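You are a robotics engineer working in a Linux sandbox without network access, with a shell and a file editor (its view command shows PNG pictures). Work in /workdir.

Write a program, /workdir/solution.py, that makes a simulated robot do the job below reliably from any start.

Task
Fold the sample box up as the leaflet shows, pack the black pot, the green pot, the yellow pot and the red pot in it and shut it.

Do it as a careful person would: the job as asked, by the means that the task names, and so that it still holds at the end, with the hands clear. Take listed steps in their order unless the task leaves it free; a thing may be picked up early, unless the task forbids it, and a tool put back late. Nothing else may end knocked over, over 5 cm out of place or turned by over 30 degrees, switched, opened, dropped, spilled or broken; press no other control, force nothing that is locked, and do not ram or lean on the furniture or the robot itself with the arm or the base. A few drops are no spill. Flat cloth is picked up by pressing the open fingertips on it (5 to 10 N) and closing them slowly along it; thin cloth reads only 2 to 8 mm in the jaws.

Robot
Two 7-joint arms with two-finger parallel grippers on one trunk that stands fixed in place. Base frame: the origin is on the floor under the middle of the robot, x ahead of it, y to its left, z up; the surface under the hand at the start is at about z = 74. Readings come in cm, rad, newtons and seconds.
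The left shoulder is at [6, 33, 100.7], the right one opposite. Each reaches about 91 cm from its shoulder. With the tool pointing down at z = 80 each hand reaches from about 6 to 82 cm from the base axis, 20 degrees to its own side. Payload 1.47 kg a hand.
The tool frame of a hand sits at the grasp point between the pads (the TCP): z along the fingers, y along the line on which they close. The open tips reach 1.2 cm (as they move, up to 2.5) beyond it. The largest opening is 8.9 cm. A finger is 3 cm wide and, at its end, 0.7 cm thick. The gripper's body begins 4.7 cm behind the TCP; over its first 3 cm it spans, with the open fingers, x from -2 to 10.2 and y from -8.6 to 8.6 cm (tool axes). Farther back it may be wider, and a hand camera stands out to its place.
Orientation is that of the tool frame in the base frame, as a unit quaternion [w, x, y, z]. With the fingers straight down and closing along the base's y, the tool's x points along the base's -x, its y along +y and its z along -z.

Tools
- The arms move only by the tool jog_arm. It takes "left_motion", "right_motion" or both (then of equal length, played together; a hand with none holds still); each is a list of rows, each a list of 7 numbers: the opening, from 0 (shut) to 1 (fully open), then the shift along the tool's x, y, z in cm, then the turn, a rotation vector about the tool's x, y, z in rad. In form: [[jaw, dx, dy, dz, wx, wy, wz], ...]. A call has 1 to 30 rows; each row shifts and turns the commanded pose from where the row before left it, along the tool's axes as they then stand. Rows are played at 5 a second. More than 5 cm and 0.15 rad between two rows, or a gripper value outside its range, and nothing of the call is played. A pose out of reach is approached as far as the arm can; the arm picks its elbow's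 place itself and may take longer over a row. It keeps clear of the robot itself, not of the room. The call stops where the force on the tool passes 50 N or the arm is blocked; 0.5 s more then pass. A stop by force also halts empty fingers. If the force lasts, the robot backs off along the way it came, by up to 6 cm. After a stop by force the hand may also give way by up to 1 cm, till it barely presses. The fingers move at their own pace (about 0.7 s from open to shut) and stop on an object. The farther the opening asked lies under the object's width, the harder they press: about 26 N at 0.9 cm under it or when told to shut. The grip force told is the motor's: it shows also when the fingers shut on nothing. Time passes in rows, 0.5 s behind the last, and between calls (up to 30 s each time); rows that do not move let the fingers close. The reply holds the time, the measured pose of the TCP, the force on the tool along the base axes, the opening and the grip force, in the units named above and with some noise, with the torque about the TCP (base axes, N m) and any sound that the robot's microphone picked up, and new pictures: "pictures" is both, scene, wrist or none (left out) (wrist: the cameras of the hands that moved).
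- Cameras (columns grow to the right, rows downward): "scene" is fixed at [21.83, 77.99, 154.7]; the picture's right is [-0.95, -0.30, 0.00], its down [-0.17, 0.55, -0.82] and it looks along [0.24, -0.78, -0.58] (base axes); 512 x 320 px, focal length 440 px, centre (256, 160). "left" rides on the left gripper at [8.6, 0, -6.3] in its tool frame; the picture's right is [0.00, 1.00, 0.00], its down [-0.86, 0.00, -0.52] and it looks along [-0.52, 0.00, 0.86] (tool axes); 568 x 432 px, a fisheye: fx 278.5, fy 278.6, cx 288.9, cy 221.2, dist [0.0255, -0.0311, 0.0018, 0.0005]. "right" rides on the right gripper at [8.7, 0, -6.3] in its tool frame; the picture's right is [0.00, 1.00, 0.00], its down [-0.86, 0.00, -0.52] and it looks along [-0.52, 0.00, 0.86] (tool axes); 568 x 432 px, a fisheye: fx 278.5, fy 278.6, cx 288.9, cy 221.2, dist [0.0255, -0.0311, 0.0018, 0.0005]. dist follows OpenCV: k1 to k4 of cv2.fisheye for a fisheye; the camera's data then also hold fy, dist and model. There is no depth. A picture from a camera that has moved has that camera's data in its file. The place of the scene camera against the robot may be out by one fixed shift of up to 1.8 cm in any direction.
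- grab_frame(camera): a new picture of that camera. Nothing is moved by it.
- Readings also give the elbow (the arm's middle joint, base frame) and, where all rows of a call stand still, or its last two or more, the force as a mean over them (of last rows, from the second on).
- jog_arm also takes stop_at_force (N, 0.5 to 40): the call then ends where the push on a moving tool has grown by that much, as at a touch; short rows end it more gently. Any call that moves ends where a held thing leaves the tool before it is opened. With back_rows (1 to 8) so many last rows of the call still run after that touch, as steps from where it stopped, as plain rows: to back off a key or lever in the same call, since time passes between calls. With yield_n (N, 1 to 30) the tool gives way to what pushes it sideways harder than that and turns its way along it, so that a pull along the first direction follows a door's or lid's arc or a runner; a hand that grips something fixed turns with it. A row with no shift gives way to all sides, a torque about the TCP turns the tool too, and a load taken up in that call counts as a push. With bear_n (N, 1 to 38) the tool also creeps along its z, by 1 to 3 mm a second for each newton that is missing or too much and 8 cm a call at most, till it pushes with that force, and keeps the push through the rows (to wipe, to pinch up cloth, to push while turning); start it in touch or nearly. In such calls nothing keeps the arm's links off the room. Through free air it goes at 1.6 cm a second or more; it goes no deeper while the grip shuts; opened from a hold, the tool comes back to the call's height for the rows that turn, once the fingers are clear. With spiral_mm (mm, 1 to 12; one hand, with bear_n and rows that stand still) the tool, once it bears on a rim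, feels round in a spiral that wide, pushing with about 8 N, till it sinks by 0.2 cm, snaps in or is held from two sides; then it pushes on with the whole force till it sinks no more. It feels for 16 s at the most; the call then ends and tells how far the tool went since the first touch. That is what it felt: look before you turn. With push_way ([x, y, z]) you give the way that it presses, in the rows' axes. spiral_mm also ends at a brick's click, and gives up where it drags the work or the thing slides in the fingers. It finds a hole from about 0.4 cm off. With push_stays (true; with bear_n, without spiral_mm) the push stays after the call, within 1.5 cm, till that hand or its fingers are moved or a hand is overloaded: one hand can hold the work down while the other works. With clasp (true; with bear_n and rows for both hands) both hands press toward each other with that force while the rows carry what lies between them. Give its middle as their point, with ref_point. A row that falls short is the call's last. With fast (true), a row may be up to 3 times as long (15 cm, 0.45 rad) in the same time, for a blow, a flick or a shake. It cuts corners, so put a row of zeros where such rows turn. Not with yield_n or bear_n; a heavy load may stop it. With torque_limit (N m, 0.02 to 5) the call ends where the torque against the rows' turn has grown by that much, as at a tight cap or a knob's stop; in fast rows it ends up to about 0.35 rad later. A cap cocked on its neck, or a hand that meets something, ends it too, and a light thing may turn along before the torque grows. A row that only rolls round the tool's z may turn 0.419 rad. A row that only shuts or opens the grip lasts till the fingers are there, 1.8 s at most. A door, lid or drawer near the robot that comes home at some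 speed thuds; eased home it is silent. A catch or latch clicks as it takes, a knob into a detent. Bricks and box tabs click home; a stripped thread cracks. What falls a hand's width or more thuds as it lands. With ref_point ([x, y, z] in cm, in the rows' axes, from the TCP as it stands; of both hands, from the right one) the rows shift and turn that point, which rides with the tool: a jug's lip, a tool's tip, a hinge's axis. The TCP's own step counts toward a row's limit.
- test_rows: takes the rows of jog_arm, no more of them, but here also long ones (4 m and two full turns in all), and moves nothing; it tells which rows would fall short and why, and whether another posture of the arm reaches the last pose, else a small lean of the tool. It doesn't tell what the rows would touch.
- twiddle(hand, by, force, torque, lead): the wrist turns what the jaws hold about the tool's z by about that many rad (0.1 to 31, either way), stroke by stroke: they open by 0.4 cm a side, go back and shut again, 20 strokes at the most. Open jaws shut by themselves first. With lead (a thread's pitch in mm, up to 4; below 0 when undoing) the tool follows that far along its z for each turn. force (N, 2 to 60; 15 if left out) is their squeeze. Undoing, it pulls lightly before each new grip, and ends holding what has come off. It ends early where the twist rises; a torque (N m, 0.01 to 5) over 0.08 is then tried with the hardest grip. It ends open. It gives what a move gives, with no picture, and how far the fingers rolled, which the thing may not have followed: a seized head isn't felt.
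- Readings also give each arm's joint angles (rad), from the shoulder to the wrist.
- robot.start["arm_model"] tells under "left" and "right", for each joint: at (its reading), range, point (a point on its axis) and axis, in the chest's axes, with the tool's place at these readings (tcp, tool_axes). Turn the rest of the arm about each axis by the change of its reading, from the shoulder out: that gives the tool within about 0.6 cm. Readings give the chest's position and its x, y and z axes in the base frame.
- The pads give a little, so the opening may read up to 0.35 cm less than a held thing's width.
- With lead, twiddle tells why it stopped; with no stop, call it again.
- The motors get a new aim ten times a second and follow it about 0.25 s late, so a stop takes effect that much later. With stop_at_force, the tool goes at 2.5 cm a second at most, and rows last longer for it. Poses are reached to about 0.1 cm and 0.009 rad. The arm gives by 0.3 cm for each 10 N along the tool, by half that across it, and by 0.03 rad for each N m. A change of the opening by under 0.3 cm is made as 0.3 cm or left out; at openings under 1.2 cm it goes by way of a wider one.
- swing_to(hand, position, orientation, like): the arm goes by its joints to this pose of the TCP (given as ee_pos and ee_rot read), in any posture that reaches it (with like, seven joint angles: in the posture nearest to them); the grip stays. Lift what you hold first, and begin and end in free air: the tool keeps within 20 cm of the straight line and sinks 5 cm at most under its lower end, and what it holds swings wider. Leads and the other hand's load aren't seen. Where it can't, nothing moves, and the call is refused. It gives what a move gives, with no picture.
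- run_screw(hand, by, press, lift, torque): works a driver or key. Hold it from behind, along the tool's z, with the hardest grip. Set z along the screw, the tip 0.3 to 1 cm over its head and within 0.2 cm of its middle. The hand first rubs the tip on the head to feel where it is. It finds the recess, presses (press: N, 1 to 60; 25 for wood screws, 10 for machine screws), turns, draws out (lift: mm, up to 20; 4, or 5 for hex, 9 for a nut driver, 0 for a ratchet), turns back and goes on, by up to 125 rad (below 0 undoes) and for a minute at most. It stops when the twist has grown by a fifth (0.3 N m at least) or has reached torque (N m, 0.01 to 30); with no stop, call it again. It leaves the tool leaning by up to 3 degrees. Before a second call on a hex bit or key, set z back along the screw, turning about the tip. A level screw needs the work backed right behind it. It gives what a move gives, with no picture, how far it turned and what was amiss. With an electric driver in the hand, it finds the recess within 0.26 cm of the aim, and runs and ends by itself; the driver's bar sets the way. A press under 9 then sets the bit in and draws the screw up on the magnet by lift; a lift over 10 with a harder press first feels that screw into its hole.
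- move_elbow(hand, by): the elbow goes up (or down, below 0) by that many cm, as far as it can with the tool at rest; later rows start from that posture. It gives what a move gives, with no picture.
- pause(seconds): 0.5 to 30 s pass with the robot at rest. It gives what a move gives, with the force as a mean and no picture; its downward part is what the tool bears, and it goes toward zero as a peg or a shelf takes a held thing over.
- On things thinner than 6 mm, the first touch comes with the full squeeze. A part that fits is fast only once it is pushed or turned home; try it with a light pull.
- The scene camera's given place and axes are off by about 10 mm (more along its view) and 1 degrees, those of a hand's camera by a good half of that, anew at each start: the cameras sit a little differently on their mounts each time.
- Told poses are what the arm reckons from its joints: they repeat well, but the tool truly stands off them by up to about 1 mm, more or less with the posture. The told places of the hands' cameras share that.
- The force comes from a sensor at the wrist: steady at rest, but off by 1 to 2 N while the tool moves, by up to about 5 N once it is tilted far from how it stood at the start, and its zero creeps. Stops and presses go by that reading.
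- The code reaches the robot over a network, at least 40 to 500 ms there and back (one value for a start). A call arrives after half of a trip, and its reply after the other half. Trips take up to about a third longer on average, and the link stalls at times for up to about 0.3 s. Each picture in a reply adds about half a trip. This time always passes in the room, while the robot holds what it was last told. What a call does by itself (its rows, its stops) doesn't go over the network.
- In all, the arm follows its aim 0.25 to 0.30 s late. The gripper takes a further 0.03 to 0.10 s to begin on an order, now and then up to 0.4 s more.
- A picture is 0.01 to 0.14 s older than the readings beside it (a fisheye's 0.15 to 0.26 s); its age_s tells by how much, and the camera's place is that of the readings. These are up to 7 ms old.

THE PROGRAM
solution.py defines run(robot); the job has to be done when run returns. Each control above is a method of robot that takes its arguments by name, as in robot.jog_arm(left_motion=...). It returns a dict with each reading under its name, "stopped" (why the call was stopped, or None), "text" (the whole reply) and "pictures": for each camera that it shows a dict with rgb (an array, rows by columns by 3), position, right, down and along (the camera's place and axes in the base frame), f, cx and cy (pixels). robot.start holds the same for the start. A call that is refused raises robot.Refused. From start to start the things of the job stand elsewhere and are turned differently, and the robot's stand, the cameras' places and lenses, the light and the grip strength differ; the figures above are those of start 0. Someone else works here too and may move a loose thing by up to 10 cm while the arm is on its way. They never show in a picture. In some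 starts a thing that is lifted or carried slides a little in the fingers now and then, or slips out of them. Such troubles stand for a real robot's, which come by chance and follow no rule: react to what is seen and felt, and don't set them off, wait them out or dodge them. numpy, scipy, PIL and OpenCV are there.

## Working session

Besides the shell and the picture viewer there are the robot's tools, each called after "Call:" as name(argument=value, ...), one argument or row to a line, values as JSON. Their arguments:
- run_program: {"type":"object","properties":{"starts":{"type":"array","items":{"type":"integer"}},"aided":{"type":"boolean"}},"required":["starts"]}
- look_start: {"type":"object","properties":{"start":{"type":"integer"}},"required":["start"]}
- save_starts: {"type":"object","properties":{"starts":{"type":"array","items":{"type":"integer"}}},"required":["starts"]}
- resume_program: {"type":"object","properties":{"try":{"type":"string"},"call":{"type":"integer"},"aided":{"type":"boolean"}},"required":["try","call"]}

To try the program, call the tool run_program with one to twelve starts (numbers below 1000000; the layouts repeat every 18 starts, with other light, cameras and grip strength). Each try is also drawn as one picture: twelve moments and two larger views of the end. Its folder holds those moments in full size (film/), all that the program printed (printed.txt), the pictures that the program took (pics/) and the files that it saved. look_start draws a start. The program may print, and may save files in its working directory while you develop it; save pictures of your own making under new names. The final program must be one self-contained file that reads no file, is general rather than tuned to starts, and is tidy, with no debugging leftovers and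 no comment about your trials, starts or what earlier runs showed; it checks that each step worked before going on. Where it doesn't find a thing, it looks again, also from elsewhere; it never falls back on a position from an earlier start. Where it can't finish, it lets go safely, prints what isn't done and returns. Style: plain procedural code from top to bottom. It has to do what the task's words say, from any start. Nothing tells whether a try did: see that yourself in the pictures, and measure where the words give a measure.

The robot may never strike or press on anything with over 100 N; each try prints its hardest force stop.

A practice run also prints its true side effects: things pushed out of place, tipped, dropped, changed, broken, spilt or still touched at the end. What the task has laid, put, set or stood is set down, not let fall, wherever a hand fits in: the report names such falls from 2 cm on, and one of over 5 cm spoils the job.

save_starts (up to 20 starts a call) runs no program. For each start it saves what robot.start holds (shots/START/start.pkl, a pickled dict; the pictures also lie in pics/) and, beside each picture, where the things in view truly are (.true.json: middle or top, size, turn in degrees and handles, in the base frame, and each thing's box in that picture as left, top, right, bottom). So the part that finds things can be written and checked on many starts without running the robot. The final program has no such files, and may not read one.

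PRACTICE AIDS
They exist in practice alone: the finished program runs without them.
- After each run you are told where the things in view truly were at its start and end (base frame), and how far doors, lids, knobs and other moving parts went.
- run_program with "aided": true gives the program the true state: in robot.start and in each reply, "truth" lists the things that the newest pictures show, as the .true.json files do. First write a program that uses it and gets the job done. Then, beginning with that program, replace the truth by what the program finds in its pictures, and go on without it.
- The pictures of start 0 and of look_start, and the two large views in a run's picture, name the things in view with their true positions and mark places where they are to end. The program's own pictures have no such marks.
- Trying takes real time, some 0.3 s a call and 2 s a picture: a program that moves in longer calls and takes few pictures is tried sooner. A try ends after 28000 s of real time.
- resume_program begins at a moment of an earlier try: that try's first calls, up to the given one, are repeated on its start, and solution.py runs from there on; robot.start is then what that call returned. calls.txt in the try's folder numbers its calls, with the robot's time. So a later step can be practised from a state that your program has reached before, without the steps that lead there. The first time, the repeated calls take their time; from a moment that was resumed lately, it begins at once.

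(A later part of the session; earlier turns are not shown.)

Call:
run_program(
  starts=[58,36,62,53,41,42,43,45,48,52,57,67],
  aided=true,
)

```text
start 58: the program ran to its end; ended at 1003 s after 371 calls; force stops 1, the hardest at 50 N; side effects: none; picture: runs/070_start58/film.png
truly, at the start (base frame, cm): sample box middle [39.1, -7.7, 74.1], turned -4.0 degrees; black pot middle [57.5, 8.1, 75.2], turned -38.0 degrees; sample box inside top [39.1, -7.5, 74.3], turned -4.0 degrees; green pot middle [49.9, -28.2, 75.2], turned -153.0 degrees; yellow pot middle [56.9, -6.9, 75.2], turned -82.0 degrees; red pot middle [57.3, -14.6, 75.2], turned -52.0 degrees; sample box right front ear middle [49.0, -19.7, 74.1], turned to -0.0 degrees (shut 90.0, open 0.0); sample box inner wall middle [37.9, -24.6, 74.1], turned to -0.0 degrees (shut 90.0, open 0.0); sample box wall top middle [38.1, -21.8, 74.1], turned to -0.0 degrees (shut 90.0, open 0.0); sample box front wall middle [38.3, -18.9, 74.1], turned to -0.0 degrees (shut 90.0, open 0.0); sample box lid middle [40.7, 14.2, 74.1], turned to 0.0 degrees (shut 90.0, open 0.0); sample box right lid wing middle [50.4, 13.8, 74.1], turned to 0.0 degrees (shut 90.0, open 0.0); sample box back wall middle [39.9, 3.5, 74.1], turned to -0.0 degrees (shut 90.0, open 0.0); sample box right back ear middle [50.6, 2.7, 74.1], turned to 0.0 degrees (shut 90.0, open 0.0); sample box right side middle [49.8, -8.5, 74.1], turned to -0.0 degrees (shut 90.0, open 0.0); sample box lid flap middle [41.4, 24.4, 74.1], turned to 0.0 degrees (shut 90.0, open 0.0)
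truly, at the end (base frame, cm): sample box inside top [40.0, -7.7, 74.3], turned -4.0 degrees; sample box wall top middle [39.4, -16.2, 79.3], turned to 87.4 degrees (shut 90.0, open 0.0); sample box front wall middle [39.3, -16.6, 76.7], turned to 89.4 degrees (shut 90.0, open 0.0); sample box inner wall middle [39.4, -15.8, 76.8], turned to 91.8 degrees (shut 90.0, open 0.0); sample box lid flap middle [39.4, -15.4, 76.5], turned to 85.1 degrees (shut 90.0, open 0.0); sample box lid middle [40.0, -7.2, 78.9], turned to 94.6 degrees (shut 90.0, open 0.0); sample box left lid wing middle [32.5, -6.9, 76.9], turned to 93.5 degrees (shut 90.0, open 0.0); sample box left side middle [31.8, -7.3, 76.7], turned to 89.7 degrees (shut 90.0, open 0.0); sample box right lid wing middle [47.6, -8.0, 76.9], turned to 93.2 degrees (shut 90.0, open 0.0); sample box right side middle [48.1, -8.5, 76.7], turned to 89.7 degrees (shut 90.0, open 0.0); sample box back wall middle [40.6, 0.8, 76.7], turned to 87.7 degrees (shut 90.0, open 0.0); sample box leaflet middle [73.0, -4.5, 87.3], turned -94.0 degrees
truly, parts that move: sample box right front ear turns from 90 (shut) to 0 (open) degrees: -0 at the start, -27.6 to 162.6 on the way, 89.6 at the end; sample box inner wall turns from 90 (shut) to 0 (open) degrees: -0 at the start, -0 to 132.9 on the way, 91.8 at the end; sample box wall top turns from 90 (shut) to 0 (open) degrees: -0 at the start, -0 to 89.3 on the way, 87.4 at the end; sample box front wall turns from 90 (shut) to 0 (open) degrees: -0 at the start, -0.2 to 90.6 on the way, 89.4 at the end; sample box lid turns from 90 (shut) to 0 (open) degrees: 0 at the start, -1.4 to 94.6 on the way, 94.6 at the end; sample box right lid wing turns from 90 (shut) to 0 (open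) degrees: 0 at the start, 0 to 161.4 on the way, 93.2 at the end; sample box back wall turns from 90 (shut) to 0 (open) degrees: -0 at the start, -0.8 to 90.5 on the way, 87.7 at the end; sample box right back ear turns from 90 (shut) to 0 (open) degrees: 0 at the start, -27.6 to 161.3 on the way, 90.2 at the end
fold_wing: a move was stopped (stopped in row 28 (left hand): the force on the tool passed its limit at 50 N (the readings are from after the stop); the commanded pose is now the measured one)
The box is folded, packed and shut.

start 36: the program ran to its end; ended at 20 s after 11 calls; force stops 1, the hardest at 50 N; side effects: none; picture: runs/070_start36/film.png
truly, at the start (base frame, cm): sample box middle [45.7, -18.4, 74.1], turned -165.0 degrees; black pot middle [66.4, -24.6, 75.2], turned 146.0 degrees; sample box inside top [45.8, -18.6, 74.3], turned -165.0 degrees; green pot middle [64.5, 5.4, 75.2], turned -21.0 degrees; yellow pot middle [66.0, -0.9, 75.2], turned -92.0 degrees; red pot middle [62.6, -13.9, 75.2], turned -84.0 degrees; sample box inner wall middle [41.3, -2.1, 74.1], turned to -0.0 degrees (shut 90.0, open 0.0); sample box wall top middle [42.0, -4.8, 74.1], turned to -0.0 degrees (shut 90.0, open 0.0); sample box right back ear middle [38.3, -32.0, 74.1], turned to 0.0 degrees (shut 90.0, open 0.0); sample box left front ear middle [53.1, -4.8, 74.1], turned to -0.0 degrees (shut 90.0, open 0.0); sample box back wall middle [48.7, -29.3, 74.1], turned to -0.0 degrees (shut 90.0, open 0.0); sample box front wall middle [42.8, -7.6, 74.1], turned to -0.0 degrees (shut 90.0, open 0.0); sample box right lid wing middle [42.2, -42.5, 74.1], turned to 0.0 degrees (shut 90.0, open 0.0); sample box lid middle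 [51.5, -39.6, 74.1], turned to 0.0 degrees (shut 90.0, open 0.0); sample box right side middle [35.4, -21.2, 74.1], turned to -0.0 degrees (shut 90.0, open 0.0); sample box left back ear middle [59.0, -26.4, 74.1], turned to 0.0 degrees (shut 90.0, open 0.0)
truly, at the end (base frame, cm): sample box middle [45.7, -18.4, 74.1], turned -165.0 degrees; black pot middle [66.4, -24.6, 75.2], turned 146.0 degrees; sample box inside top [45.8, -18.6, 74.3], turned -165.0 degrees; green pot middle [64.5, 5.4, 75.2], turned -21.0 degrees; yellow pot middle [66.0, -0.9, 75.2], turned -92.0 degrees; red pot middle [62.6, -13.9, 75.2], turned -84.0 degrees; sample box front wall middle [42.8, -7.6, 74.1], turned to -0.0 degrees (shut 90.0, open 0.0); sample box wall top middle [42.0, -4.8, 74.1], turned to -0.0 degrees (shut 90.0, open 0.0); sample box left side middle [56.1, -15.6, 74.1], turned to -0.0 degrees (shut 90.0, open 0.0); sample box right side middle [35.4, -21.2, 74.1], turned to -0.0 degrees (shut 90.0, open 0.0); sample box left front ear middle [53.1, -4.8, 74.1], turned to -0.0 degrees (shut 90.0, open 0.0); sample box right front ear middle [32.5, -10.4, 74.1], turned to -0.0 degrees (shut 90.0, open 0.0); sample box inner wall middle [41.3, -2.1, 74.1], turned to -0.0 degrees (shut 90.0, open 0.0); sample box back wall middle [48.7, -29.3, 74.1], turned to -0.0 degrees (shut 90.0, open 0.0); sample box left back ear middle [59.0, -26.4, 74.1], turned to 0.0 degrees (shut 90.0, open 0.0); sample box right back ear middle [38.3, -32.0, 74.1], turned to 0.0 degrees (shut 90.0, open 0.0)
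truly, parts that move: sample box inner wall turns from 90 (shut) to 0 (open) degrees: -0 at the start, -0 to -0 on the way, -0 at the end; sample box wall top turns from 90 (shut) to 0 (open) degrees: -0 at the start, -0 to -0 on the way, -0 at the end; sample box right back ear turns from 90 (shut) to 0 (open) degrees: 0 at the start, 0 to 0 on the way, 0 at the end; sample box left front ear turns from 90 (shut) to 0 (open) degrees: -0 at the start, -0 to -0 on the way, -0 at the end; sample box back wall turns from 90 (shut) to 0 (open) degrees: -0 at the start, -0 to -0 on the way, -0 at the end; sample box front wall turns from 90 (shut) to 0 (open) degrees: -0 at the start, -0 to -0 on the way, -0 at the end; sample box right lid wing turns from 90 (shut) to 0 (open) degrees: 0 at the start, 0 to 0 on the way, 0 at the end; sample box lid turns from 90 (shut) to 0 (open) degrees: 0 at the start, 0 to 0 on the way, 0 at the end
Gave up: a move was stopped (stopped in row 9 (right hand): the force on the tool passed its limit at 50 N (the readings are from after the stop); the commanded pose is now the measured one)
Not done: find blank, fold walls, fold lid, pack pots, shut box

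start 62: the program ran to its end; ended at 977 s after 352 calls; force stops 0; side effects: none; picture: runs/070_start62/film.png
truly, at the start (base frame, cm): sample box middle [53.3, -1.5, 74.1], turned -5.0 degrees; black pot middle [71.9, 27.8, 75.2], turned 73.0 degrees; sample box inside top [53.3, -1.4, 74.3], turned -5.0 degrees; green pot middle [72.4, 18.6, 75.2], turned 83.0 degrees; yellow pot middle [70.5, 11.5, 75.2], turned -153.0 degrees; red pot middle [72.0, -6.2, 75.2], turned 126.0 degrees; sample box left front ear middle [41.7, -11.8, 74.1], turned to -0.0 degrees (shut 90.0, open 0.0); sample box inner wall middle [51.8, -18.4, 74.1], turned to -0.0 degrees (shut 90.0, open 0.0); sample box wall top middle [52.1, -15.6, 74.1], turned to -0.0 degrees (shut 90.0, open 0.0); sample box front wall middle [52.3, -12.7, 74.1], turned to -0.0 degrees (shut 90.0, open 0.0); sample box left side middle [42.6, -0.6, 74.1], turned to -0.0 degrees (shut 90.0, open 0.0); sample box right front ear middle [63.0, -13.7, 74.1], turned to -0.0 degrees (shut 90.0, open 0.0); sample box left lid wing middle [45.5, 21.5, 74.1], turned to 0.0 degrees (shut 90.0, open 0.0); sample box right side middle [64.0, -2.4, 74.1], turned to -0.0 degrees (shut 90.0, open 0.0); sample box left back ear middle [43.6, 10.5, 74.1], turned to 0.0 degrees (shut 90.0, open 0.0); sample box lid middle [55.2, 20.3, 74.1], turned to 0.0 degrees (shut 90.0, open 0.0)
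truly, at the end (base frame, cm): sample box inside top [49.4, -5.8, 74.3], turned -1.0 degrees; sample box wall top middle [49.3, -14.3, 79.3], turned to 88.5 degrees (shut 90.0, open 0.0); sample box front wall middle [49.3, -14.7, 76.7], turned to 89.4 degrees (shut 90.0, open 0.0); sample box inner wall middle [49.3, -14.0, 76.8], turned to 90.7 degrees (shut 90.0, open 0.0); sample box lid flap middle [49.3, -13.5, 76.5], turned to 85.1 degrees (shut 90.0, open 0.0); sample box lid middle [49.4, -5.3, 78.9], turned to 94.6 degrees (shut 90.0, open 0.0); sample box left lid wing middle [41.8, -5.5, 76.9], turned to 92.9 degrees (shut 90.0, open 0.0); sample box left side middle [41.3, -5.9, 76.7], turned to 89.7 degrees (shut 90.0, open 0.0); sample box right lid wing middle [57.0, -5.6, 76.9], turned to 94.3 degrees (shut 90.0, open 0.0); sample box right side middle [57.6, -6.1, 76.7], turned to 89.7 degrees (shut 90.0, open 0.0); sample box back wall middle [49.5, 2.8, 76.7], turned to 87.7 degrees (shut 90.0, open 0.0)
truly, parts that move: sample box left front ear turns from 90 (shut) to 0 (open) degrees: -0 at the start, -23.7 to 163.2 on the way, 89.6 at the end; sample box inner wall turns from 90 (shut) to 0 (open) degrees: -0 at the start, -0 to 131.6 on the way, 90.7 at the end; sample box wall top turns from 90 (shut) to 0 (open) degrees: -0 at the start, -0 to 90.2 on the way, 88.5 at the end; sample box front wall turns from 90 (shut) to 0 (open) degrees: -0 at the start, -0.2 to 90.6 on the way, 89.4 at the end; sample box left side turns from 90 (shut) to 0 (open) degrees: -0 at the start, -0.1 to 144.6 on the way, 89.7 at the end; sample box right front ear turns from 90 (shut) to 0 (open) degrees: -0 at the start, -26.5 to 163.3 on the way, 89.6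 at the end; sample box left lid wing turns from 90 (shut) to 0 (open) degrees: 0 at the start, -0.1 to 161 on the way, 92.9 at the end; sample box right side turns from 90 (shut) to 0 (open) degrees: -0 at the start, -0 to 145.7 on the way, 89.7 at the end
The box is folded, packed and shut.

start 53: the program ran to its end; ended at 963 s after 351 calls; force stops 0; side effects: none; picture: runs/070_start53/film.png
truly, at the start (base frame, cm): sample box middle [44.5, -11.1, 74.1], turned 153.0 degrees; black pot middle [51.6, 14.6, 75.2], turned -137.0 degrees; sample box inside top [44.4, -11.2, 74.3], turned 153.0 degrees; green pot middle [66.6, -2.3, 75.2], turned 9.0 degrees; yellow pot middle [47.0, 28.6, 75.2], turned 152.0 degrees; red pot middle [65.7, -13.6, 75.2], turned 30.0 degrees; sample box right back ear middle [30.0, -16.3, 74.1], turned to 0.0 degrees (shut 90.0, open 0.0); sample box back wall middle [39.5, -21.1, 74.1], turned to -0.0 degrees (shut 90.0, open 0.0); sample box right side middle [34.9, -6.3, 74.1], turned to -0.0 degrees (shut 90.0, open 0.0); sample box inner wall middle [52.1, 4.1, 74.1], turned to -0.0 degrees (shut 90.0, open 0.0); sample box right front ear middle [40.0, 3.8, 74.1], turned to -0.0 degrees (shut 90.0, open 0.0); sample box wall top middle [50.8, 1.5, 74.1], turned to -0.0 degrees (shut 90.0, open 0.0); sample box right lid wing middle [25.9, -26.6, 74.1], turned to 0.0 degrees (shut 90.0, open 0.0); sample box lid middle [34.7, -30.7, 74.1], turned to 0.0 degrees (shut 90.0, open 0.0); sample box left back ear middle [49.1, -25.9, 74.1], turned to 0.0 degrees (shut 90.0, open 0.0); sample box front wall middle [49.6, -1.0, 74.1], turned to -0.0 degrees (shut 90.0, open 0.0)
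truly, at the end (base frame, cm): sample box inside top [39.3, 5.9, 74.3], turned -179.0 degrees; sample box wall top middle [39.2, 14.4, 79.3], turned to 87.2 degrees (shut 90.0, open 0.0); sample box front wall middle [39.2, 14.7, 76.7], turned to 89.4 degrees (shut 90.0, open 0.0); sample box inner wall middle [39.2, 14.0, 76.8], turned to 92.0 degrees (shut 90.0, open 0.0); sample box lid flap middle [39.2, 13.5, 76.5], turned to 85.1 degrees (shut 90.0, open 0.0); sample box lid middle [39.3, 5.3, 78.9], turned to 94.6 degrees (shut 90.0, open 0.0); sample box right lid wing middle [31.8, 5.5, 76.9], turned to 95.3 degrees (shut 90.0, open 0.0); sample box right side middle [31.2, 5.9, 76.7], turned to 89.7 degrees (shut 90.0, open 0.0); sample box left lid wing middle [46.9, 5.7, 76.9], turned to 94.5 degrees (shut 90.0, open 0.0); sample box left side middle [47.5, 6.1, 76.7], turned to 89.7 degrees (shut 90.0, open 0.0); sample box back wall middle [39.4, -2.7, 76.7], turned to 87.7 degrees (shut 90.0, open 0.0)
truly, parts that move: sample box right back ear turns from 90 (shut) to 0 (open) degrees: 0 at the start, -24.2 to 161.5 on the way, 90.4 at the end; sample box back wall turns from 90 (shut) to 0 (open) degrees: -0 at the start, -0.7 to 90.5 on the way, 87.7 at the end; sample box right side turns from 90 (shut) to 0 (open) degrees: -0 at the start, -0.1 to 144.9 on the way, 89.7 at the end; sample box inner wall turns from 90 (shut) to 0 (open) degrees: -0 at the start, -0 to 132.4 on the way, 92 at the end; sample box right front ear turns from 90 (shut) to 0 (open) degrees: -0 at the start, -24.3 to 163.4 on the way, 89.6 at the end; sample box wall top turns from 90 (shut) to 0 (open) degrees: -0 at the start, -0 to 89.1 on the way, 87.2 at the end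; sample box right lid wing turns from 90 (shut) to 0 (open) degrees: 0 at the start, -0.1 to 165 on the way, 95.3 at the end; sample box lid turns from 90 (shut) to 0 (open) degrees: 0 at the start, -0.3 to 94.6 on the way, 94.6 at the end
The box is folded, packed and shut.

start 41: the program ran to its end; ended at 874 s after 334 calls; force stops 0; side effects: none; picture: runs/070_start41/film.png
truly, at the start (base frame, cm): sample box middle [44.7, -10.9, 74.1], turned 10.0 degrees; black pot middle [58.7, -27.6, 75.2], turned -53.0 degrees; sample box inside top [44.7, -10.7, 74.3], turned 10.0 degrees; green pot middle [63.7, -5.5, 75.2], turned -119.0 degrees; yellow pot middle [67.7, -15.5, 75.2], turned -81.0 degrees; red pot middle [63.7, 9.7, 75.2], turned 36.0 degrees; sample box lid middle [40.8, 10.7, 74.1], turned to 0.0 degrees (shut 90.0, open 0.0); sample box right lid wing middle [50.2, 12.7, 74.1], turned to 0.0 degrees (shut 90.0, open 0.0); sample box lid flap middle [38.9, 20.7, 74.1], turned to 0.0 degrees (shut 90.0, open 0.0); sample box back wall middle [42.7, 0.1, 74.1], turned to -0.0 degrees (shut 90.0, open 0.0); sample box left lid wing middle [31.2, 9.2, 74.1], turned to 0.0 degrees (shut 90.0, open 0.0); sample box right back ear middle [53.2, 2.0, 74.1], turned to 0.0 degrees (shut 90.0, open 0.0); sample box wall top middle [47.3, -24.8, 74.1], turned to -0.0 degrees (shut 90.0, open 0.0); sample box inner wall middle [47.8, -27.6, 74.1], turned to -0.0 degrees (shut 90.0, open 0.0); sample box front wall middle [46.7, -22.0, 74.1], turned to -0.0 degrees (shut 90.0, open 0.0); sample box left front ear middle [36.2, -23.9, 74.1], turned to -0.0 degrees (shut 90.0, open 0.0)
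truly, at the end (base frame, cm): sample box inside top [43.8, -5.6, 74.3], turned 1.0 degrees; sample box wall top middle [44.0, -14.1, 79.3], turned to 87.4 degrees (shut 90.0, open 0.0); sample box front wall middle [44.0, -14.4, 76.7], turned to 89.4 degrees (shut 90.0, open 0.0); sample box inner wall middle [44.0, -13.7, 76.8], turned to 91.8 degrees (shut 90.0, open 0.0); sample box lid flap middle [44.0, -13.2, 76.5], turned to 85.1 degrees (shut 90.0, open 0.0); sample box lid middle [43.8, -5.0, 78.9], turned to 94.6 degrees (shut 90.0, open 0.0); sample box left lid wing middle [36.2, -5.4, 76.9], turned to 92.4 degrees (shut 90.0, open 0.0); sample box left side middle [35.7, -5.8, 76.7], turned to 89.7 degrees (shut 90.0, open 0.0); sample box right lid wing middle [51.4, -5.2, 76.9], turned to 93.7 degrees (shut 90.0, open 0.0); sample box right side middle [52.0, -5.6, 76.7], turned to 89.7 degrees (shut 90.0, open 0.0); sample box back wall middle [43.7, 3.0, 76.7], turned to 87.7 degrees (shut 90.0, open 0.0)
truly, parts that move: sample box lid turns from 90 (shut) to 0 (open) degrees: 0 at the start, -0.4 to 94.6 on the way, 94.6 at the end; sample box right lid wing turns from 90 (shut) to 0 (open) degrees: 0 at the start, 0 to 163.4 on the way, 93.7 at the end; sample box lid flap turns from 90 (shut) to 0 (open) degrees: 0 at the start, 0 to 122 on the way, 85.1 at the end; sample box back wall turns from 90 (shut) to 0 (open) degrees: -0 at the start, -0.5 to 90.5 on the way, 87.7 at the end; sample box left lid wing turns from 90 (shut) to 0 (open) degrees: 0 at the start, -0.1 to 160.7 on the way, 92.4 at the end; sample box right back ear turns from 90 (shut) to 0 (open) degrees: 0 at the start, -23.9 to 162.3 on the way, 90.5 at the end; sample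 box wall top turns from 90 (shut) to 0 (open) degrees: -0 at the start, -0 to 89.1 on the way, 87.4 at the end; sample box inner wall turns from 90 (shut) to 0 (open) degrees: -0 at the start, -0 to 131.1 on the way, 91.8 at the end
The box is folded, packed and shut.

start 42: the program ran to its end; ended at 856 s after 326 calls; force stops 0; side effects: none; picture: runs/070_start42/film.png
truly, at the start (base frame, cm): sample box middle [43.3, 0.1, 74.1], turned 0.0 degrees; black pot middle [64.6, 12.4, 75.2], turned 44.0 degrees; sample box inside top [43.3, 0.3, 74.3], turned 0.0 degrees; green pot middle [66.7, -5.2, 75.2], turned 45.0 degrees; yellow pot middle [63.0, -26.1, 75.2], turned 1.0 degrees; red pot middle [66.8, -14.3, 75.2], turned 59.0 degrees; sample box back wall middle [43.3, 11.3, 74.1], turned to -0.0 degrees (shut 90.0, open 0.0); sample box right back ear middle [54.0, 11.2, 74.1], turned to 0.0 degrees (shut 90.0, open 0.0); sample box lid middle [43.4, 22.0, 74.1], turned to 0.0 degrees (shut 90.0, open 0.0); sample box left back ear middle [32.6, 11.3, 74.1], turned to 0.0 degrees (shut 90.0, open 0.0); sample box inner wall middle [43.3, -16.9, 74.1], turned to -0.0 degrees (shut 90.0, open 0.0); sample box right lid wing middle [53.1, 22.3, 74.1], turned to 0.0 degrees (shut 90.0, open 0.0); sample box wall top middle [43.3, -14.0, 74.1], turned to -0.0 degrees (shut 90.0, open 0.0); sample box left lid wing middle [33.7, 22.4, 74.1], turned to 0.0 degrees (shut 90.0, open 0.0); sample box right side middle [54.0, 0.1, 74.1], turned to -0.0 degrees (shut 90.0, open 0.0); sample box front wall middle [43.3, -11.1, 74.1], turned to -0.0 degrees (shut 90.0, open 0.0)
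truly, at the end (base frame, cm): sample box inside top [43.7, 0.2, 74.3], turned 0.0 degrees; sample box wall top middle [43.7, -8.3, 79.3], turned to 87.3 degrees (shut 90.0, open 0.0); sample box front wall middle [43.7, -8.7, 76.7], turned to 89.4 degrees (shut 90.0, open 0.0); sample box inner wall middle [43.7, -8.0, 76.8], turned to 91.9 degrees (shut 90.0, open 0.0); sample box lid flap middle [43.7, -7.5, 76.5], turned to 85.2 degrees (shut 90.0, open 0.0); sample box lid middle [43.7, 0.7, 78.9], turned to 94.5 degrees (shut 90.0, open 0.0); sample box left lid wing middle [36.0, 0.4, 76.9], turned to 89.9 degrees (shut 90.0, open 0.0); sample box left side middle [35.5, 0.0, 76.7], turned to 89.7 degrees (shut 90.0, open 0.0); sample box right lid wing middle [51.3, 0.5, 76.9], turned to 92.3 degrees (shut 90.0, open 0.0); sample box right side middle [51.9, 0.0, 76.7], turned to 89.7 degrees (shut 90.0, open 0.0); sample box back wall middle [43.7, 8.8, 76.7], turned to 87.8 degrees (shut 90.0, open 0.0)
truly, parts that move: sample box back wall turns from 90 (shut) to 0 (open) degrees: -0 at the start, -1 to 90.5 on the way, 87.8 at the end; sample box right back ear turns from 90 (shut) to 0 (open) degrees: 0 at the start, -24 to 160.7 on the way, 90.1 at the end; sample box lid turns from 90 (shut) to 0 (open) degrees: 0 at the start, -0.5 to 94.5 on the way, 94.5 at the end; sample box left back ear turns from 90 (shut) to 0 (open) degrees: 0 at the start, -27.9 to 164.5 on the way, 90.5 at the end; sample box inner wall turns from 90 (shut) to 0 (open) degrees: -0 at the start, -0 to 131.9 on the way, 91.9 at the end; sample box right lid wing turns from 90 (shut) to 0 (open) degrees: 0 at the start, 0 to 160.7 on the way, 92.3 at the end; sample box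 wall top turns from 90 (shut) to 0 (open) degrees: -0 at the start, -0 to 89 on the way, 87.3 at the end; sample box left lid wing turns from 90 (shut) to 0 (open) degrees: 0 at the start, 0 to 157.1 on the way, 89.9 at the end
The box is folded, packed and shut.

start 43: the program ran to its end; ended at 919 s after 354 calls; force stops 0; side effects: none; picture: runs/070_start43/film.png
truly, at the start (base frame, cm): sample box middle [39.3, -18.8, 74.1], turned -7.0 degrees; black pot middle [58.4, -6.6, 75.2], turned 31.0 degrees; sample box inside top [39.4, -18.6, 74.3], turned -7.0 degrees; green pot middle [60.9, 0.4, 75.2], turned 147.0 degrees; yellow pot middle [58.0, 14.6, 75.2], turned 101.0 degrees; red pot middle [61.5, -19.0, 75.2], turned 117.0 degrees; sample box wall top middle [37.7, -32.8, 74.1], turned to -0.0 degrees (shut 90.0, open 0.0); sample box front wall middle [38.1, -29.9, 74.1], turned to -0.0 degrees (shut 90.0, open 0.0); sample box right front ear middle [48.7, -31.1, 74.1], turned to -0.0 degrees (shut 90.0, open 0.0); sample box inner wall middle [37.4, -35.6, 74.1], turned to -0.0 degrees (shut 90.0, open 0.0); sample box lid flap middle [43.0, 13.2, 74.1], turned to 0.0 degrees (shut 90.0, open 0.0); sample box lid middle [41.8, 3.0, 74.1], turned to 0.0 degrees (shut 90.0, open 0.0); sample box right lid wing middle [51.5, 2.3, 74.1], turned to 0.0 degrees (shut 90.0, open 0.0); sample box right side middle [50.0, -20.0, 74.1], turned to -0.0 degrees (shut 90.0, open 0.0); sample box left lid wing middle [32.3, 4.5, 74.1], turned to 0.0 degrees (shut 90.0, open 0.0); sample box left front ear middle [27.4, -28.7, 74.1], turned to -0.0 degrees (shut 90.0, open 0.0)
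truly, at the end (base frame, cm): sample box inside top [39.2, -9.8, 74.3], turned -1.0 degrees; sample box wall top middle [39.1, -18.4, 79.3], turned to 87.6 degrees (shut 90.0, open 0.0); sample box front wall middle [39.1, -18.7, 76.7], turned to 89.4 degrees (shut 90.0, open 0.0); sample box inner wall middle [39.1, -18.0, 76.8], turned to 91.6 degrees (shut 90.0, open 0.0); sample box lid flap middle [39.1, -17.5, 76.5], turned to 85.1 degrees (shut 90.0, open 0.0); sample box lid middle [39.2, -9.3, 78.9], turned to 94.6 degrees (shut 90.0, open 0.0); sample box left lid wing middle [31.6, -9.5, 76.9], turned to 93.1 degrees (shut 90.0, open 0.0); sample box left side middle [31.0, -9.9, 76.7], turned to 89.7 degrees (shut 90.0, open 0.0); sample box right lid wing middle [46.7, -9.6, 76.9], turned to 95.5 degrees (shut 90.0, open 0.0); sample box right side middle [47.4, -10.1, 76.7], turned to 89.7 degrees (shut 90.0, open 0.0); sample box back wall middle [39.3, -1.2, 76.7], turned to 87.7 degrees (shut 90.0, open 0.0)
truly, parts that move: sample box wall top turns from 90 (shut) to 0 (open) degrees: -0 at the start, -0 to 89.5 on the way, 87.6 at the end; sample box front wall turns from 90 (shut) to 0 (open) degrees: -0 at the start, -0.2 to 90.6 on the way, 89.4 at the end; sample box right front ear turns from 90 (shut) to 0 (open) degrees: -0 at the start, -26.3 to 162.8 on the way, 89.6 at the end; sample box inner wall turns from 90 (shut) to 0 (open) degrees: -0 at the start, -0 to 131.3 on the way, 91.6 at the end; sample box lid flap turns from 90 (shut) to 0 (open) degrees: 0 at the start, 0 to 122.3 on the way, 85.1 at the end; sample box lid turns from 90 (shut) to 0 (open) degrees: 0 at the start, -0.3 to 94.6 on the way, 94.6 at the end; sample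 box right lid wing turns from 90 (shut) to 0 (open) degrees: 0 at the start, -0.1 to 166 on the way, 95.5 at the end; sample box right side turns from 90 (shut) to 0 (open) degrees: -0 at the start, -0 to 145.6 on the way, 89.7 at the end
pack_pot: the red pot was not caught
The box is folded, packed and shut.

start 45: the program ran to its end; ended at 866 s after 343 calls; force stops 0; side effects: none; picture: runs/070_start45/film.png
truly, at the start (base frame, cm): sample box middle [47.1, -9.7, 74.1], turned 4.0 degrees; black pot middle [65.4, 15.4, 75.2], turned 108.0 degrees; sample box inside top [47.1, -9.5, 74.3], turned 4.0 degrees; green pot middle [57.2, 31.3, 75.2], turned -23.0 degrees; yellow pot middle [64.9, 4.4, 75.2], turned 73.0 degrees; red pot middle [67.0, -8.9, 75.2], turned 153.0 degrees; sample box front wall middle [47.8, -20.9, 74.1], turned to -0.0 degrees (shut 90.0, open 0.0); sample box left side middle [36.4, -10.4, 74.1], turned to -0.0 degrees (shut 90.0, open 0.0); sample box left front ear middle [37.1, -21.6, 74.1], turned to -0.0 degrees (shut 90.0, open 0.0); sample box wall top middle [48.0, -23.8, 74.1], turned to -0.0 degrees (shut 90.0, open 0.0); sample box inner wall middle [48.2, -26.6, 74.1], turned to -0.0 degrees (shut 90.0, open 0.0); sample box right side middle [57.8, -9.0, 74.1], turned to -0.0 degrees (shut 90.0, open 0.0); sample box lid flap middle [45.0, 22.4, 74.1], turned to 0.0 degrees (shut 90.0, open 0.0); sample box back wall middle [46.4, 1.5, 74.1], turned to -0.0 degrees (shut 90.0, open 0.0); sample box right front ear middle [58.5, -20.2, 74.1], turned to -0.0 degrees (shut 90.0, open 0.0); sample box left back ear middle [35.7, 0.8, 74.1], turned to 0.0 degrees (shut 90.0, open 0.0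)
truly, at the end (base frame, cm): sample box inside top [43.9, -5.8, 74.3], turned -1.0 degrees; sample box wall top middle [43.8, -14.4, 79.3], turned to 87.7 degrees (shut 90.0, open 0.0); sample box front wall middle [43.8, -14.7, 76.7], turned to 89.4 degrees (shut 90.0, open 0.0); sample box inner wall middle [43.8, -14.0, 76.8], turned to 91.5 degrees (shut 90.0, open 0.0); sample box lid flap middle [43.8, -13.5, 76.5], turned to 85.1 degrees (shut 90.0, open 0.0); sample box lid middle [43.9, -5.3, 78.9], turned to 94.6 degrees (shut 90.0, open 0.0); sample box left side middle [35.7, -5.9, 76.7], turned to 89.7 degrees (shut 90.0, open 0.0); sample box right lid wing middle [51.4, -5.7, 76.9], turned to 95.2 degrees (shut 90.0, open 0.0); sample box right side middle [52.1, -6.1, 76.7], turned to 89.7 degrees (shut 90.0, open 0.0); sample box back wall middle [44.0, 2.7, 76.7], turned to 87.7 degrees (shut 90.0, open 0.0)
truly, parts that move: sample box front wall turns from 90 (shut) to 0 (open) degrees: -0 at the start, -0.2 to 90.6 on the way, 89.4 at the end; sample box left side turns from 90 (shut) to 0 (open) degrees: -0 at the start, -0.1 to 145.3 on the way, 89.7 at the end; sample box left front ear turns from 90 (shut) to 0 (open) degrees: -0 at the start, -25.5 to 162.3 on the way, 89.6 at the end; sample box wall top turns from 90 (shut) to 0 (open) degrees: -0 at the start, -0 to 89.5 on the way, 87.7 at the end; sample box inner wall turns from 90 (shut) to 0 (open) degrees: -0 at the start, -0 to 133.3 on the way, 91.5 at the end; sample box right side turns from 90 (shut) to 0 (open) degrees: -0 at the start, -0 to 146.1 on the way, 89.7 at the end; sample box lid flap turns from 90 (shut) to 0 (open) degrees: 0 at the start, 0 to 125.6 on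 the way, 85.1 at the end; sample box back wall turns from 90 (shut) to 0 (open) degrees: -0 at the start, -0.6 to 90.5 on the way, 87.7 at the end
put_aside: the green pot was not caught
The box is folded, packed and shut.

start 48: the program ran to its end; ended at 823 s after 326 calls; force stops 0; side effects: none; picture: runs/070_start48/film.png
truly, at the start (base frame, cm): sample box middle [39.5, -10.8, 74.1], turned -15.0 degrees; black pot middle [61.7, 2.3, 75.2], turned -49.0 degrees; sample box inside top [39.6, -10.6, 74.3], turned -15.0 degrees; green pot middle [59.2, 19.3, 75.2], turned -84.0 degrees; yellow pot middle [63.2, -13.3, 75.2], turned -148.0 degrees; red pot middle [58.0, -23.8, 75.2], turned -73.0 degrees; sample box lid middle [45.2, 10.4, 74.1], turned to 0.0 degrees (shut 90.0, open 0.0); sample box right lid wing middle [54.6, 8.2, 74.1], turned to 0.0 degrees (shut 90.0, open 0.0); sample box lid flap middle [47.8, 20.3, 74.1], turned to 0.0 degrees (shut 90.0, open 0.0); sample box back wall middle [42.4, 0.1, 74.1], turned to -0.0 degrees (shut 90.0, open 0.0); sample box left lid wing middle [35.9, 13.2, 74.1], turned to 0.0 degrees (shut 90.0, open 0.0); sample box right back ear middle [52.7, -2.8, 74.1], turned to 0.0 degrees (shut 90.0, open 0.0); sample box left back ear middle [32.1, 2.8, 74.1], turned to 0.0 degrees (shut 90.0, open 0.0); sample box right front ear middle [46.9, -24.4, 74.1], turned to -0.0 degrees (shut 90.0, open 0.0); sample box right side middle [49.9, -13.6, 74.1], turned to -0.0 degrees (shut 90.0, open 0.0); sample box wall top middle [35.9, -24.4, 74.1], turned to -0.0 degrees (shut 90.0, open 0.0)
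truly, at the end (base frame, cm): sample box inside top [39.7, -5.9, 74.3], turned 0.0 degrees; sample box wall top middle [39.8, -14.4, 79.3], turned to 88.0 degrees (shut 90.0, open 0.0); sample box front wall middle [39.8, -14.7, 76.7], turned to 89.4 degrees (shut 90.0, open 0.0); sample box inner wall middle [39.8, -14.0, 76.8], turned to 91.2 degrees (shut 90.0, open 0.0); sample box lid flap middle [39.8, -13.6, 76.5], turned to 85.1 degrees (shut 90.0, open 0.0); sample box lid middle [39.7, -5.3, 78.9], turned to 94.6 degrees (shut 90.0, open 0.0); sample box left lid wing middle [32.1, -5.6, 76.9], turned to 92.0 degrees (shut 90.0, open 0.0); sample box left side middle [31.6, -6.1, 76.7], turned to 89.7 degrees (shut 90.0, open 0.0); sample box right lid wing middle [47.3, -5.6, 76.9], turned to 93.7 degrees (shut 90.0, open 0.0); sample box right side middle [47.9, -6.0, 76.7], turned to 89.7 degrees (shut 90.0, open 0.0); sample box back wall middle [39.7, 2.7, 76.7], turned to 87.7 degrees (shut 90.0, open 0.0)
truly, parts that move: sample box lid turns from 90 (shut) to 0 (open) degrees: 0 at the start, -0.7 to 94.6 on the way, 94.6 at the end; sample box right lid wing turns from 90 (shut) to 0 (open) degrees: 0 at the start, 0 to 163.5 on the way, 93.7 at the end; sample box lid flap turns from 90 (shut) to 0 (open) degrees: 0 at the start, 0 to 126.5 on the way, 85.1 at the end; sample box back wall turns from 90 (shut) to 0 (open) degrees: -0 at the start, -0.8 to 90.5 on the way, 87.7 at the end; sample box left lid wing turns from 90 (shut) to 0 (open) degrees: 0 at the start, -0.1 to 160.2 on the way, 92 at the end; sample box right back ear turns from 90 (shut) to 0 (open) degrees: 0 at the start, -24.7 to 163.7 on the way, 91 at the end; sample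 box left back ear turns from 90 (shut) to 0 (open) degrees: 0 at the start, -24.8 to 163.5 on the way, 91.1 at the end; sample box right front ear turns from 90 (shut) to 0 (open) degrees: -0 at the start, -24.7 to 161.5 on the way, 89.6 at the end
The box is folded, packed and shut.

start 52: the program ran to its end; ended at 869 s after 334 calls; force stops 0; side effects: none; picture: runs/070_start52/film.png
truly, at the start (base frame, cm): sample box middle [50.8, -6.3, 74.1], turned 13.0 degrees; black pot middle [65.7, 23.7, 75.2], turned -81.0 degrees; sample box inside top [50.7, -6.1, 74.3], turned 13.0 degrees; green pot middle [69.6, 4.1, 75.2], turned -91.0 degrees; yellow pot middle [73.1, -9.9, 75.2], turned -38.0 degrees; red pot middle [76.0, -18.0, 75.2], turned -143.0 degrees; sample box inner wall middle [54.7, -22.8, 74.1], turned to -0.0 degrees (shut 90.0, open 0.0); sample box wall top middle [54.0, -20.0, 74.1], turned to -0.0 degrees (shut 90.0, open 0.0); sample box left front ear middle [43.0, -19.7, 74.1], turned to -0.0 degrees (shut 90.0, open 0.0); sample box front wall middle [53.4, -17.2, 74.1], turned to -0.0 degrees (shut 90.0, open 0.0); sample box right front ear middle [63.8, -14.7, 74.1], turned to -0.0 degrees (shut 90.0, open 0.0); sample box left side middle [40.3, -8.7, 74.1], turned to -0.0 degrees (shut 90.0, open 0.0); sample box lid flap middle [43.3, 25.0, 74.1], turned to 0.0 degrees (shut 90.0, open 0.0); sample box lid middle [45.7, 15.1, 74.1], turned to 0.0 degrees (shut 90.0, open 0.0); sample box left lid wing middle [36.2, 13.1, 74.1], turned to 0.0 degrees (shut 90.0, open 0.0); sample box right lid wing middle [55.0, 17.6, 74.1], turned to 0.0 degrees (shut 90.0, open 0.0)
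truly, at the end (base frame, cm): sample box inside top [49.2, -7.8, 74.3], turned -1.0 degrees; sample box wall top middle [49.1, -16.3, 79.3], turned to 87.6 degrees (shut 90.0, open 0.0); sample box front wall middle [49.1, -16.7, 76.7], turned to 89.4 degrees (shut 90.0, open 0.0); sample box inner wall middle [49.1, -15.9, 76.8], turned to 91.5 degrees (shut 90.0, open 0.0); sample box lid flap middle [49.1, -15.5, 76.5], turned to 85.1 degrees (shut 90.0, open 0.0); sample box lid middle [49.2, -7.3, 78.9], turned to 94.6 degrees (shut 90.0, open 0.0); sample box left lid wing middle [41.7, -7.4, 76.9], turned to 94.5 degrees (shut 90.0, open 0.0); sample box left side middle [41.0, -7.8, 76.7], turned to 89.7 degrees (shut 90.0, open 0.0); sample box right lid wing middle [56.8, -7.6, 76.9], turned to 94.1 degrees (shut 90.0, open 0.0); sample box right side middle [57.4, -8.1, 76.7], turned to 89.7 degrees (shut 90.0, open 0.0); sample box back wall middle [49.3, 0.8, 76.7], turned to 87.7 degrees (shut 90.0, open 0.0)
truly, parts that move: sample box inner wall turns from 90 (shut) to 0 (open) degrees: -0 at the start, -0 to 131.9 on the way, 91.5 at the end; sample box wall top turns from 90 (shut) to 0 (open) degrees: -0 at the start, -0.2 to 89.4 on the way, 87.6 at the end; sample box left front ear turns from 90 (shut) to 0 (open) degrees: -0 at the start, -24.5 to 164.3 on the way, 89.6 at the end; sample box front wall turns from 90 (shut) to 0 (open) degrees: -0 at the start, -0.2 to 90.5 on the way, 89.4 at the end; sample box right front ear turns from 90 (shut) to 0 (open) degrees: -0 at the start, -23.4 to 161.1 on the way, 89.6 at the end; sample box left side turns from 90 (shut) to 0 (open) degrees: -0 at the start, -0.1 to 145 on the way, 89.7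 at the end; sample box lid flap turns from 90 (shut) to 0 (open) degrees: 0 at the start, 0 to 122 on the way, 85.1 at the end; sample box lid turns from 90 (shut) to 0 (open) degrees: 0 at the start, -0.3 to 94.6 on the way, 94.6 at the end
The box is folded, packed and shut.

start 57: the program ran to its end; ended at 1181 s after 432 calls; force stops 0; side effects: none; picture: runs/070_start57/film.png
truly, at the start (base frame, cm): sample box middle [35.7, -0.2, 74.1], turned -160.0 degrees; black pot middle [55.9, 1.4, 75.2], turned 150.0 degrees; sample box inside top [35.7, -0.4, 74.3], turned -160.0 degrees; green pot middle [58.6, 11.6, 75.2], turned -14.0 degrees; yellow pot middle [54.5, 21.3, 75.2], turned 19.0 degrees; red pot middle [58.2, -12.2, 75.2], turned 171.0 degrees; sample box lid middle [43.2, -20.8, 74.1], turned to 0.0 degrees (shut 90.0, open 0.0); sample box back wall middle [39.5, -10.8, 74.1], turned to -0.0 degrees (shut 90.0, open 0.0); sample box left lid wing middle [52.4, -17.8, 74.1], turned to 0.0 degrees (shut 90.0, open 0.0); sample box left front ear middle [41.8, 14.0, 74.1], turned to -0.0 degrees (shut 90.0, open 0.0); sample box left back ear middle [49.6, -7.0, 74.1], turned to 0.0 degrees (shut 90.0, open 0.0); sample box right lid wing middle [34.3, -24.5, 74.1], turned to 0.0 degrees (shut 90.0, open 0.0); sample box right back ear middle [29.5, -14.4, 74.1], turned to 0.0 degrees (shut 90.0, open 0.0); sample box lid flap middle [46.8, -30.4, 74.1], turned to 0.0 degrees (shut 90.0, open 0.0); sample box inner wall middle [29.8, 15.7, 74.1], turned to -0.0 degrees (shut 90.0, open 0.0); sample box wall top middle [30.8, 13.0, 74.1], turned to -0.0 degrees (shut 90.0, open 0.0)
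truly, at the end (base frame, cm): sample box inside top [38.9, 5.9, 74.3], turned -179.0 degrees; sample box wall top middle [38.8, 14.4, 79.3], turned to 87.5 degrees (shut 90.0, open 0.0); sample box front wall middle [38.8, 14.7, 76.7], turned to 89.4 degrees (shut 90.0, open 0.0); sample box inner wall middle [38.8, 14.0, 76.8], turned to 91.7 degrees (shut 90.0, open 0.0); sample box lid flap middle [38.8, 13.6, 76.5], turned to 85.2 degrees (shut 90.0, open 0.0); sample box lid middle [39.0, 5.4, 78.9], turned to 94.6 degrees (shut 90.0, open 0.0); sample box right lid wing middle [31.3, 5.5, 76.9], turned to 92.4 degrees (shut 90.0, open 0.0); sample box right side middle [30.8, 6.0, 76.7], turned to 89.6 degrees (shut 90.0, open 0.0); sample box left lid wing middle [46.5, 5.7, 76.9], turned to 93.8 degrees (shut 90.0, open 0.0); sample box left side middle [47.1, 6.2, 76.7], turned to 89.6 degrees (shut 90.0, open 0.0); sample box back wall middle [39.1, -2.7, 76.7], turned to 87.8 degrees (shut 90.0, open 0.0); sample box leaflet middle [73.8, 9.3, 87.3], turned -90.0 degrees
truly, parts that move: sample box lid turns from 90 (shut) to 0 (open) degrees: 0 at the start, -0.6 to 94.6 on the way, 94.6 at the end; sample box back wall turns from 90 (shut) to 0 (open) degrees: -0 at the start, -0.8 to 90.5 on the way, 87.8 at the end; sample box left lid wing turns from 90 (shut) to 0 (open) degrees: 0 at the start, 0 to 162.6 on the way, 93.8 at the end; sample box left front ear turns from 90 (shut) to 0 (open) degrees: -0 at the start, -25.9 to 162.4 on the way, 89.6 at the end; sample box left back ear turns from 90 (shut) to 0 (open) degrees: 0 at the start, -25.8 to 164.5 on the way, 92.1 at the end; sample box right lid wing turns from 90 (shut) to 0 (open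) degrees: 0 at the start, -0.1 to 160 on the way, 92.4 at the end; sample box right back ear turns from 90 (shut) to 0 (open) degrees: 0 at the start, -20.4 to 162.4 on the way, 90.9 at the end; sample box lid flap turns from 90 (shut) to 0 (open) degrees: 0 at the start, 0 to 122.9 on the way, 85.2 at the end
The box is folded, packed and shut.

start 67: the program ran to its end; ended at 431 s after 188 calls; force stops 0; side effects: none; picture: runs/070_start67/film.png
truly, at the start (base frame, cm): sample box middle [36.3, -13.9, 74.1], turned -162.0 degrees; black pot middle [43.8, 9.2, 75.2], turned 62.0 degrees; sample box inside top [36.4, -14.0, 74.3], turned -162.0 degrees; green pot middle [50.7, 16.6, 75.2], turned 127.0 degrees; yellow pot middle [57.4, -2.9, 75.2], turned -96.0 degrees; red pot middle [56.7, -14.2, 75.2], turned 106.0 degrees; sample box back wall middle [39.9, -24.5, 74.1], turned to -0.0 degrees (shut 90.0, open 0.0); sample box left back ear middle [50.0, -21.1, 74.1], turned to 0.0 degrees (shut 90.0, open 0.0); sample box left front ear middle [42.9, 0.2, 74.1], turned to -0.0 degrees (shut 90.0, open 0.0); sample box left side middle [46.5, -10.5, 74.1], turned to -0.0 degrees (shut 90.0, open 0.0); sample box inner wall middle [31.0, 2.2, 74.1], turned to -0.0 degrees (shut 90.0, open 0.0); sample box right back ear middle [29.7, -27.8, 74.1], turned to 0.0 degrees (shut 90.0, open 0.0); sample box lid middle [43.3, -34.7, 74.1], turned to 0.0 degrees (shut 90.0, open 0.0); sample box wall top middle [31.9, -0.5, 74.1], turned to -0.0 degrees (shut 90.0, open 0.0); sample box right side middle [26.2, -17.2, 74.1], turned to -0.0 degrees (shut 90.0, open 0.0); sample box left lid wing middle [52.6, -31.9, 74.1], turned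 to 0.0 degrees (shut 90.0, open 0.0)
truly, at the end (base frame, cm): sample box middle [39.2, 5.8, 74.2], turned 180.0 degrees; black pot middle [50.7, 25.1, 75.2], turned 63.0 degrees; sample box inside top [39.2, 5.7, 74.3], turned 180.0 degrees; green pot middle [56.6, 18.0, 75.2], turned 127.0 degrees; yellow pot middle [57.4, -2.9, 75.2], turned -96.0 degrees; red pot middle [56.7, -14.2, 75.2], turned 106.0 degrees; sample box left side middle [47.5, 5.8, 76.7], turned to 86.8 degrees (shut 90.0, open 0.0); sample box left front ear middle [48.1, 17.0, 76.7], turned to -11.2 degrees (shut 90.0, open 0.0); sample box left back ear middle [48.0, -5.3, 76.7], turned to -11.2 degrees (shut 90.0, open 0.0); sample box front wall middle [39.3, 17.1, 74.1], turned to 0.0 degrees (shut 90.0, open 0.0); sample box back wall middle [39.2, -5.4, 74.2], turned to -0.1 degrees (shut 90.0, open 0.0); sample box wall top middle [39.3, 20.0, 74.2], turned to 0.0 degrees (shut 90.0, open 0.0); sample box inner wall middle [39.3, 22.8, 74.2], turned to -0.0 degrees (shut 90.0, open 0.0); sample box right side middle [28.5, 5.9, 74.2], turned to 0.2 degrees (shut 90.0, open 0.0); sample box right front ear middle [28.6, 17.1, 74.2], turned to 0.1 degrees (shut 90.0, open 0.0); sample box right back ear middle [28.5, -5.3, 74.2], turned to 0.1 degrees (shut 90.0, open 0.0)
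truly, parts that move: sample box back wall turns from 90 (shut) to 0 (open) degrees: -0 at the start, -0.3 to 0.1 on the way, -0.1 at the end; sample box left back ear turns from 90 (shut) to 0 (open) degrees: 0 at the start, -25.6 to 0.1 on the way, -11.2 at the end; sample box left front ear turns from 90 (shut) to 0 (open) degrees: -0 at the start, -25.6 to -0 on the way, -11.2 at the end; sample box left side turns from 90 (shut) to 0 (open) degrees: -0 at the start, -0 to 145.4 on the way, 86.8 at the end; sample box inner wall turns from 90 (shut) to 0 (open) degrees: -0 at the start, -0 to -0 on the way, -0 at the end; sample box right back ear turns from 90 (shut) to 0 (open) degrees: 0 at the start, 0 to 0.1 on the way, 0.1 at the end; sample box lid turns from 90 (shut) to 0 (open) degrees: 0 at the start, -0.1 to 0.2 on the way, 0 at the end; sample box wall top turns from 90 (shut) to 0 (open) degrees: -0 at the start, -0 to -0 on the way, 0 at the end
Gave up: the box could not be brought within reach
Not done: fold walls, fold lid, pack pots, shut box
```

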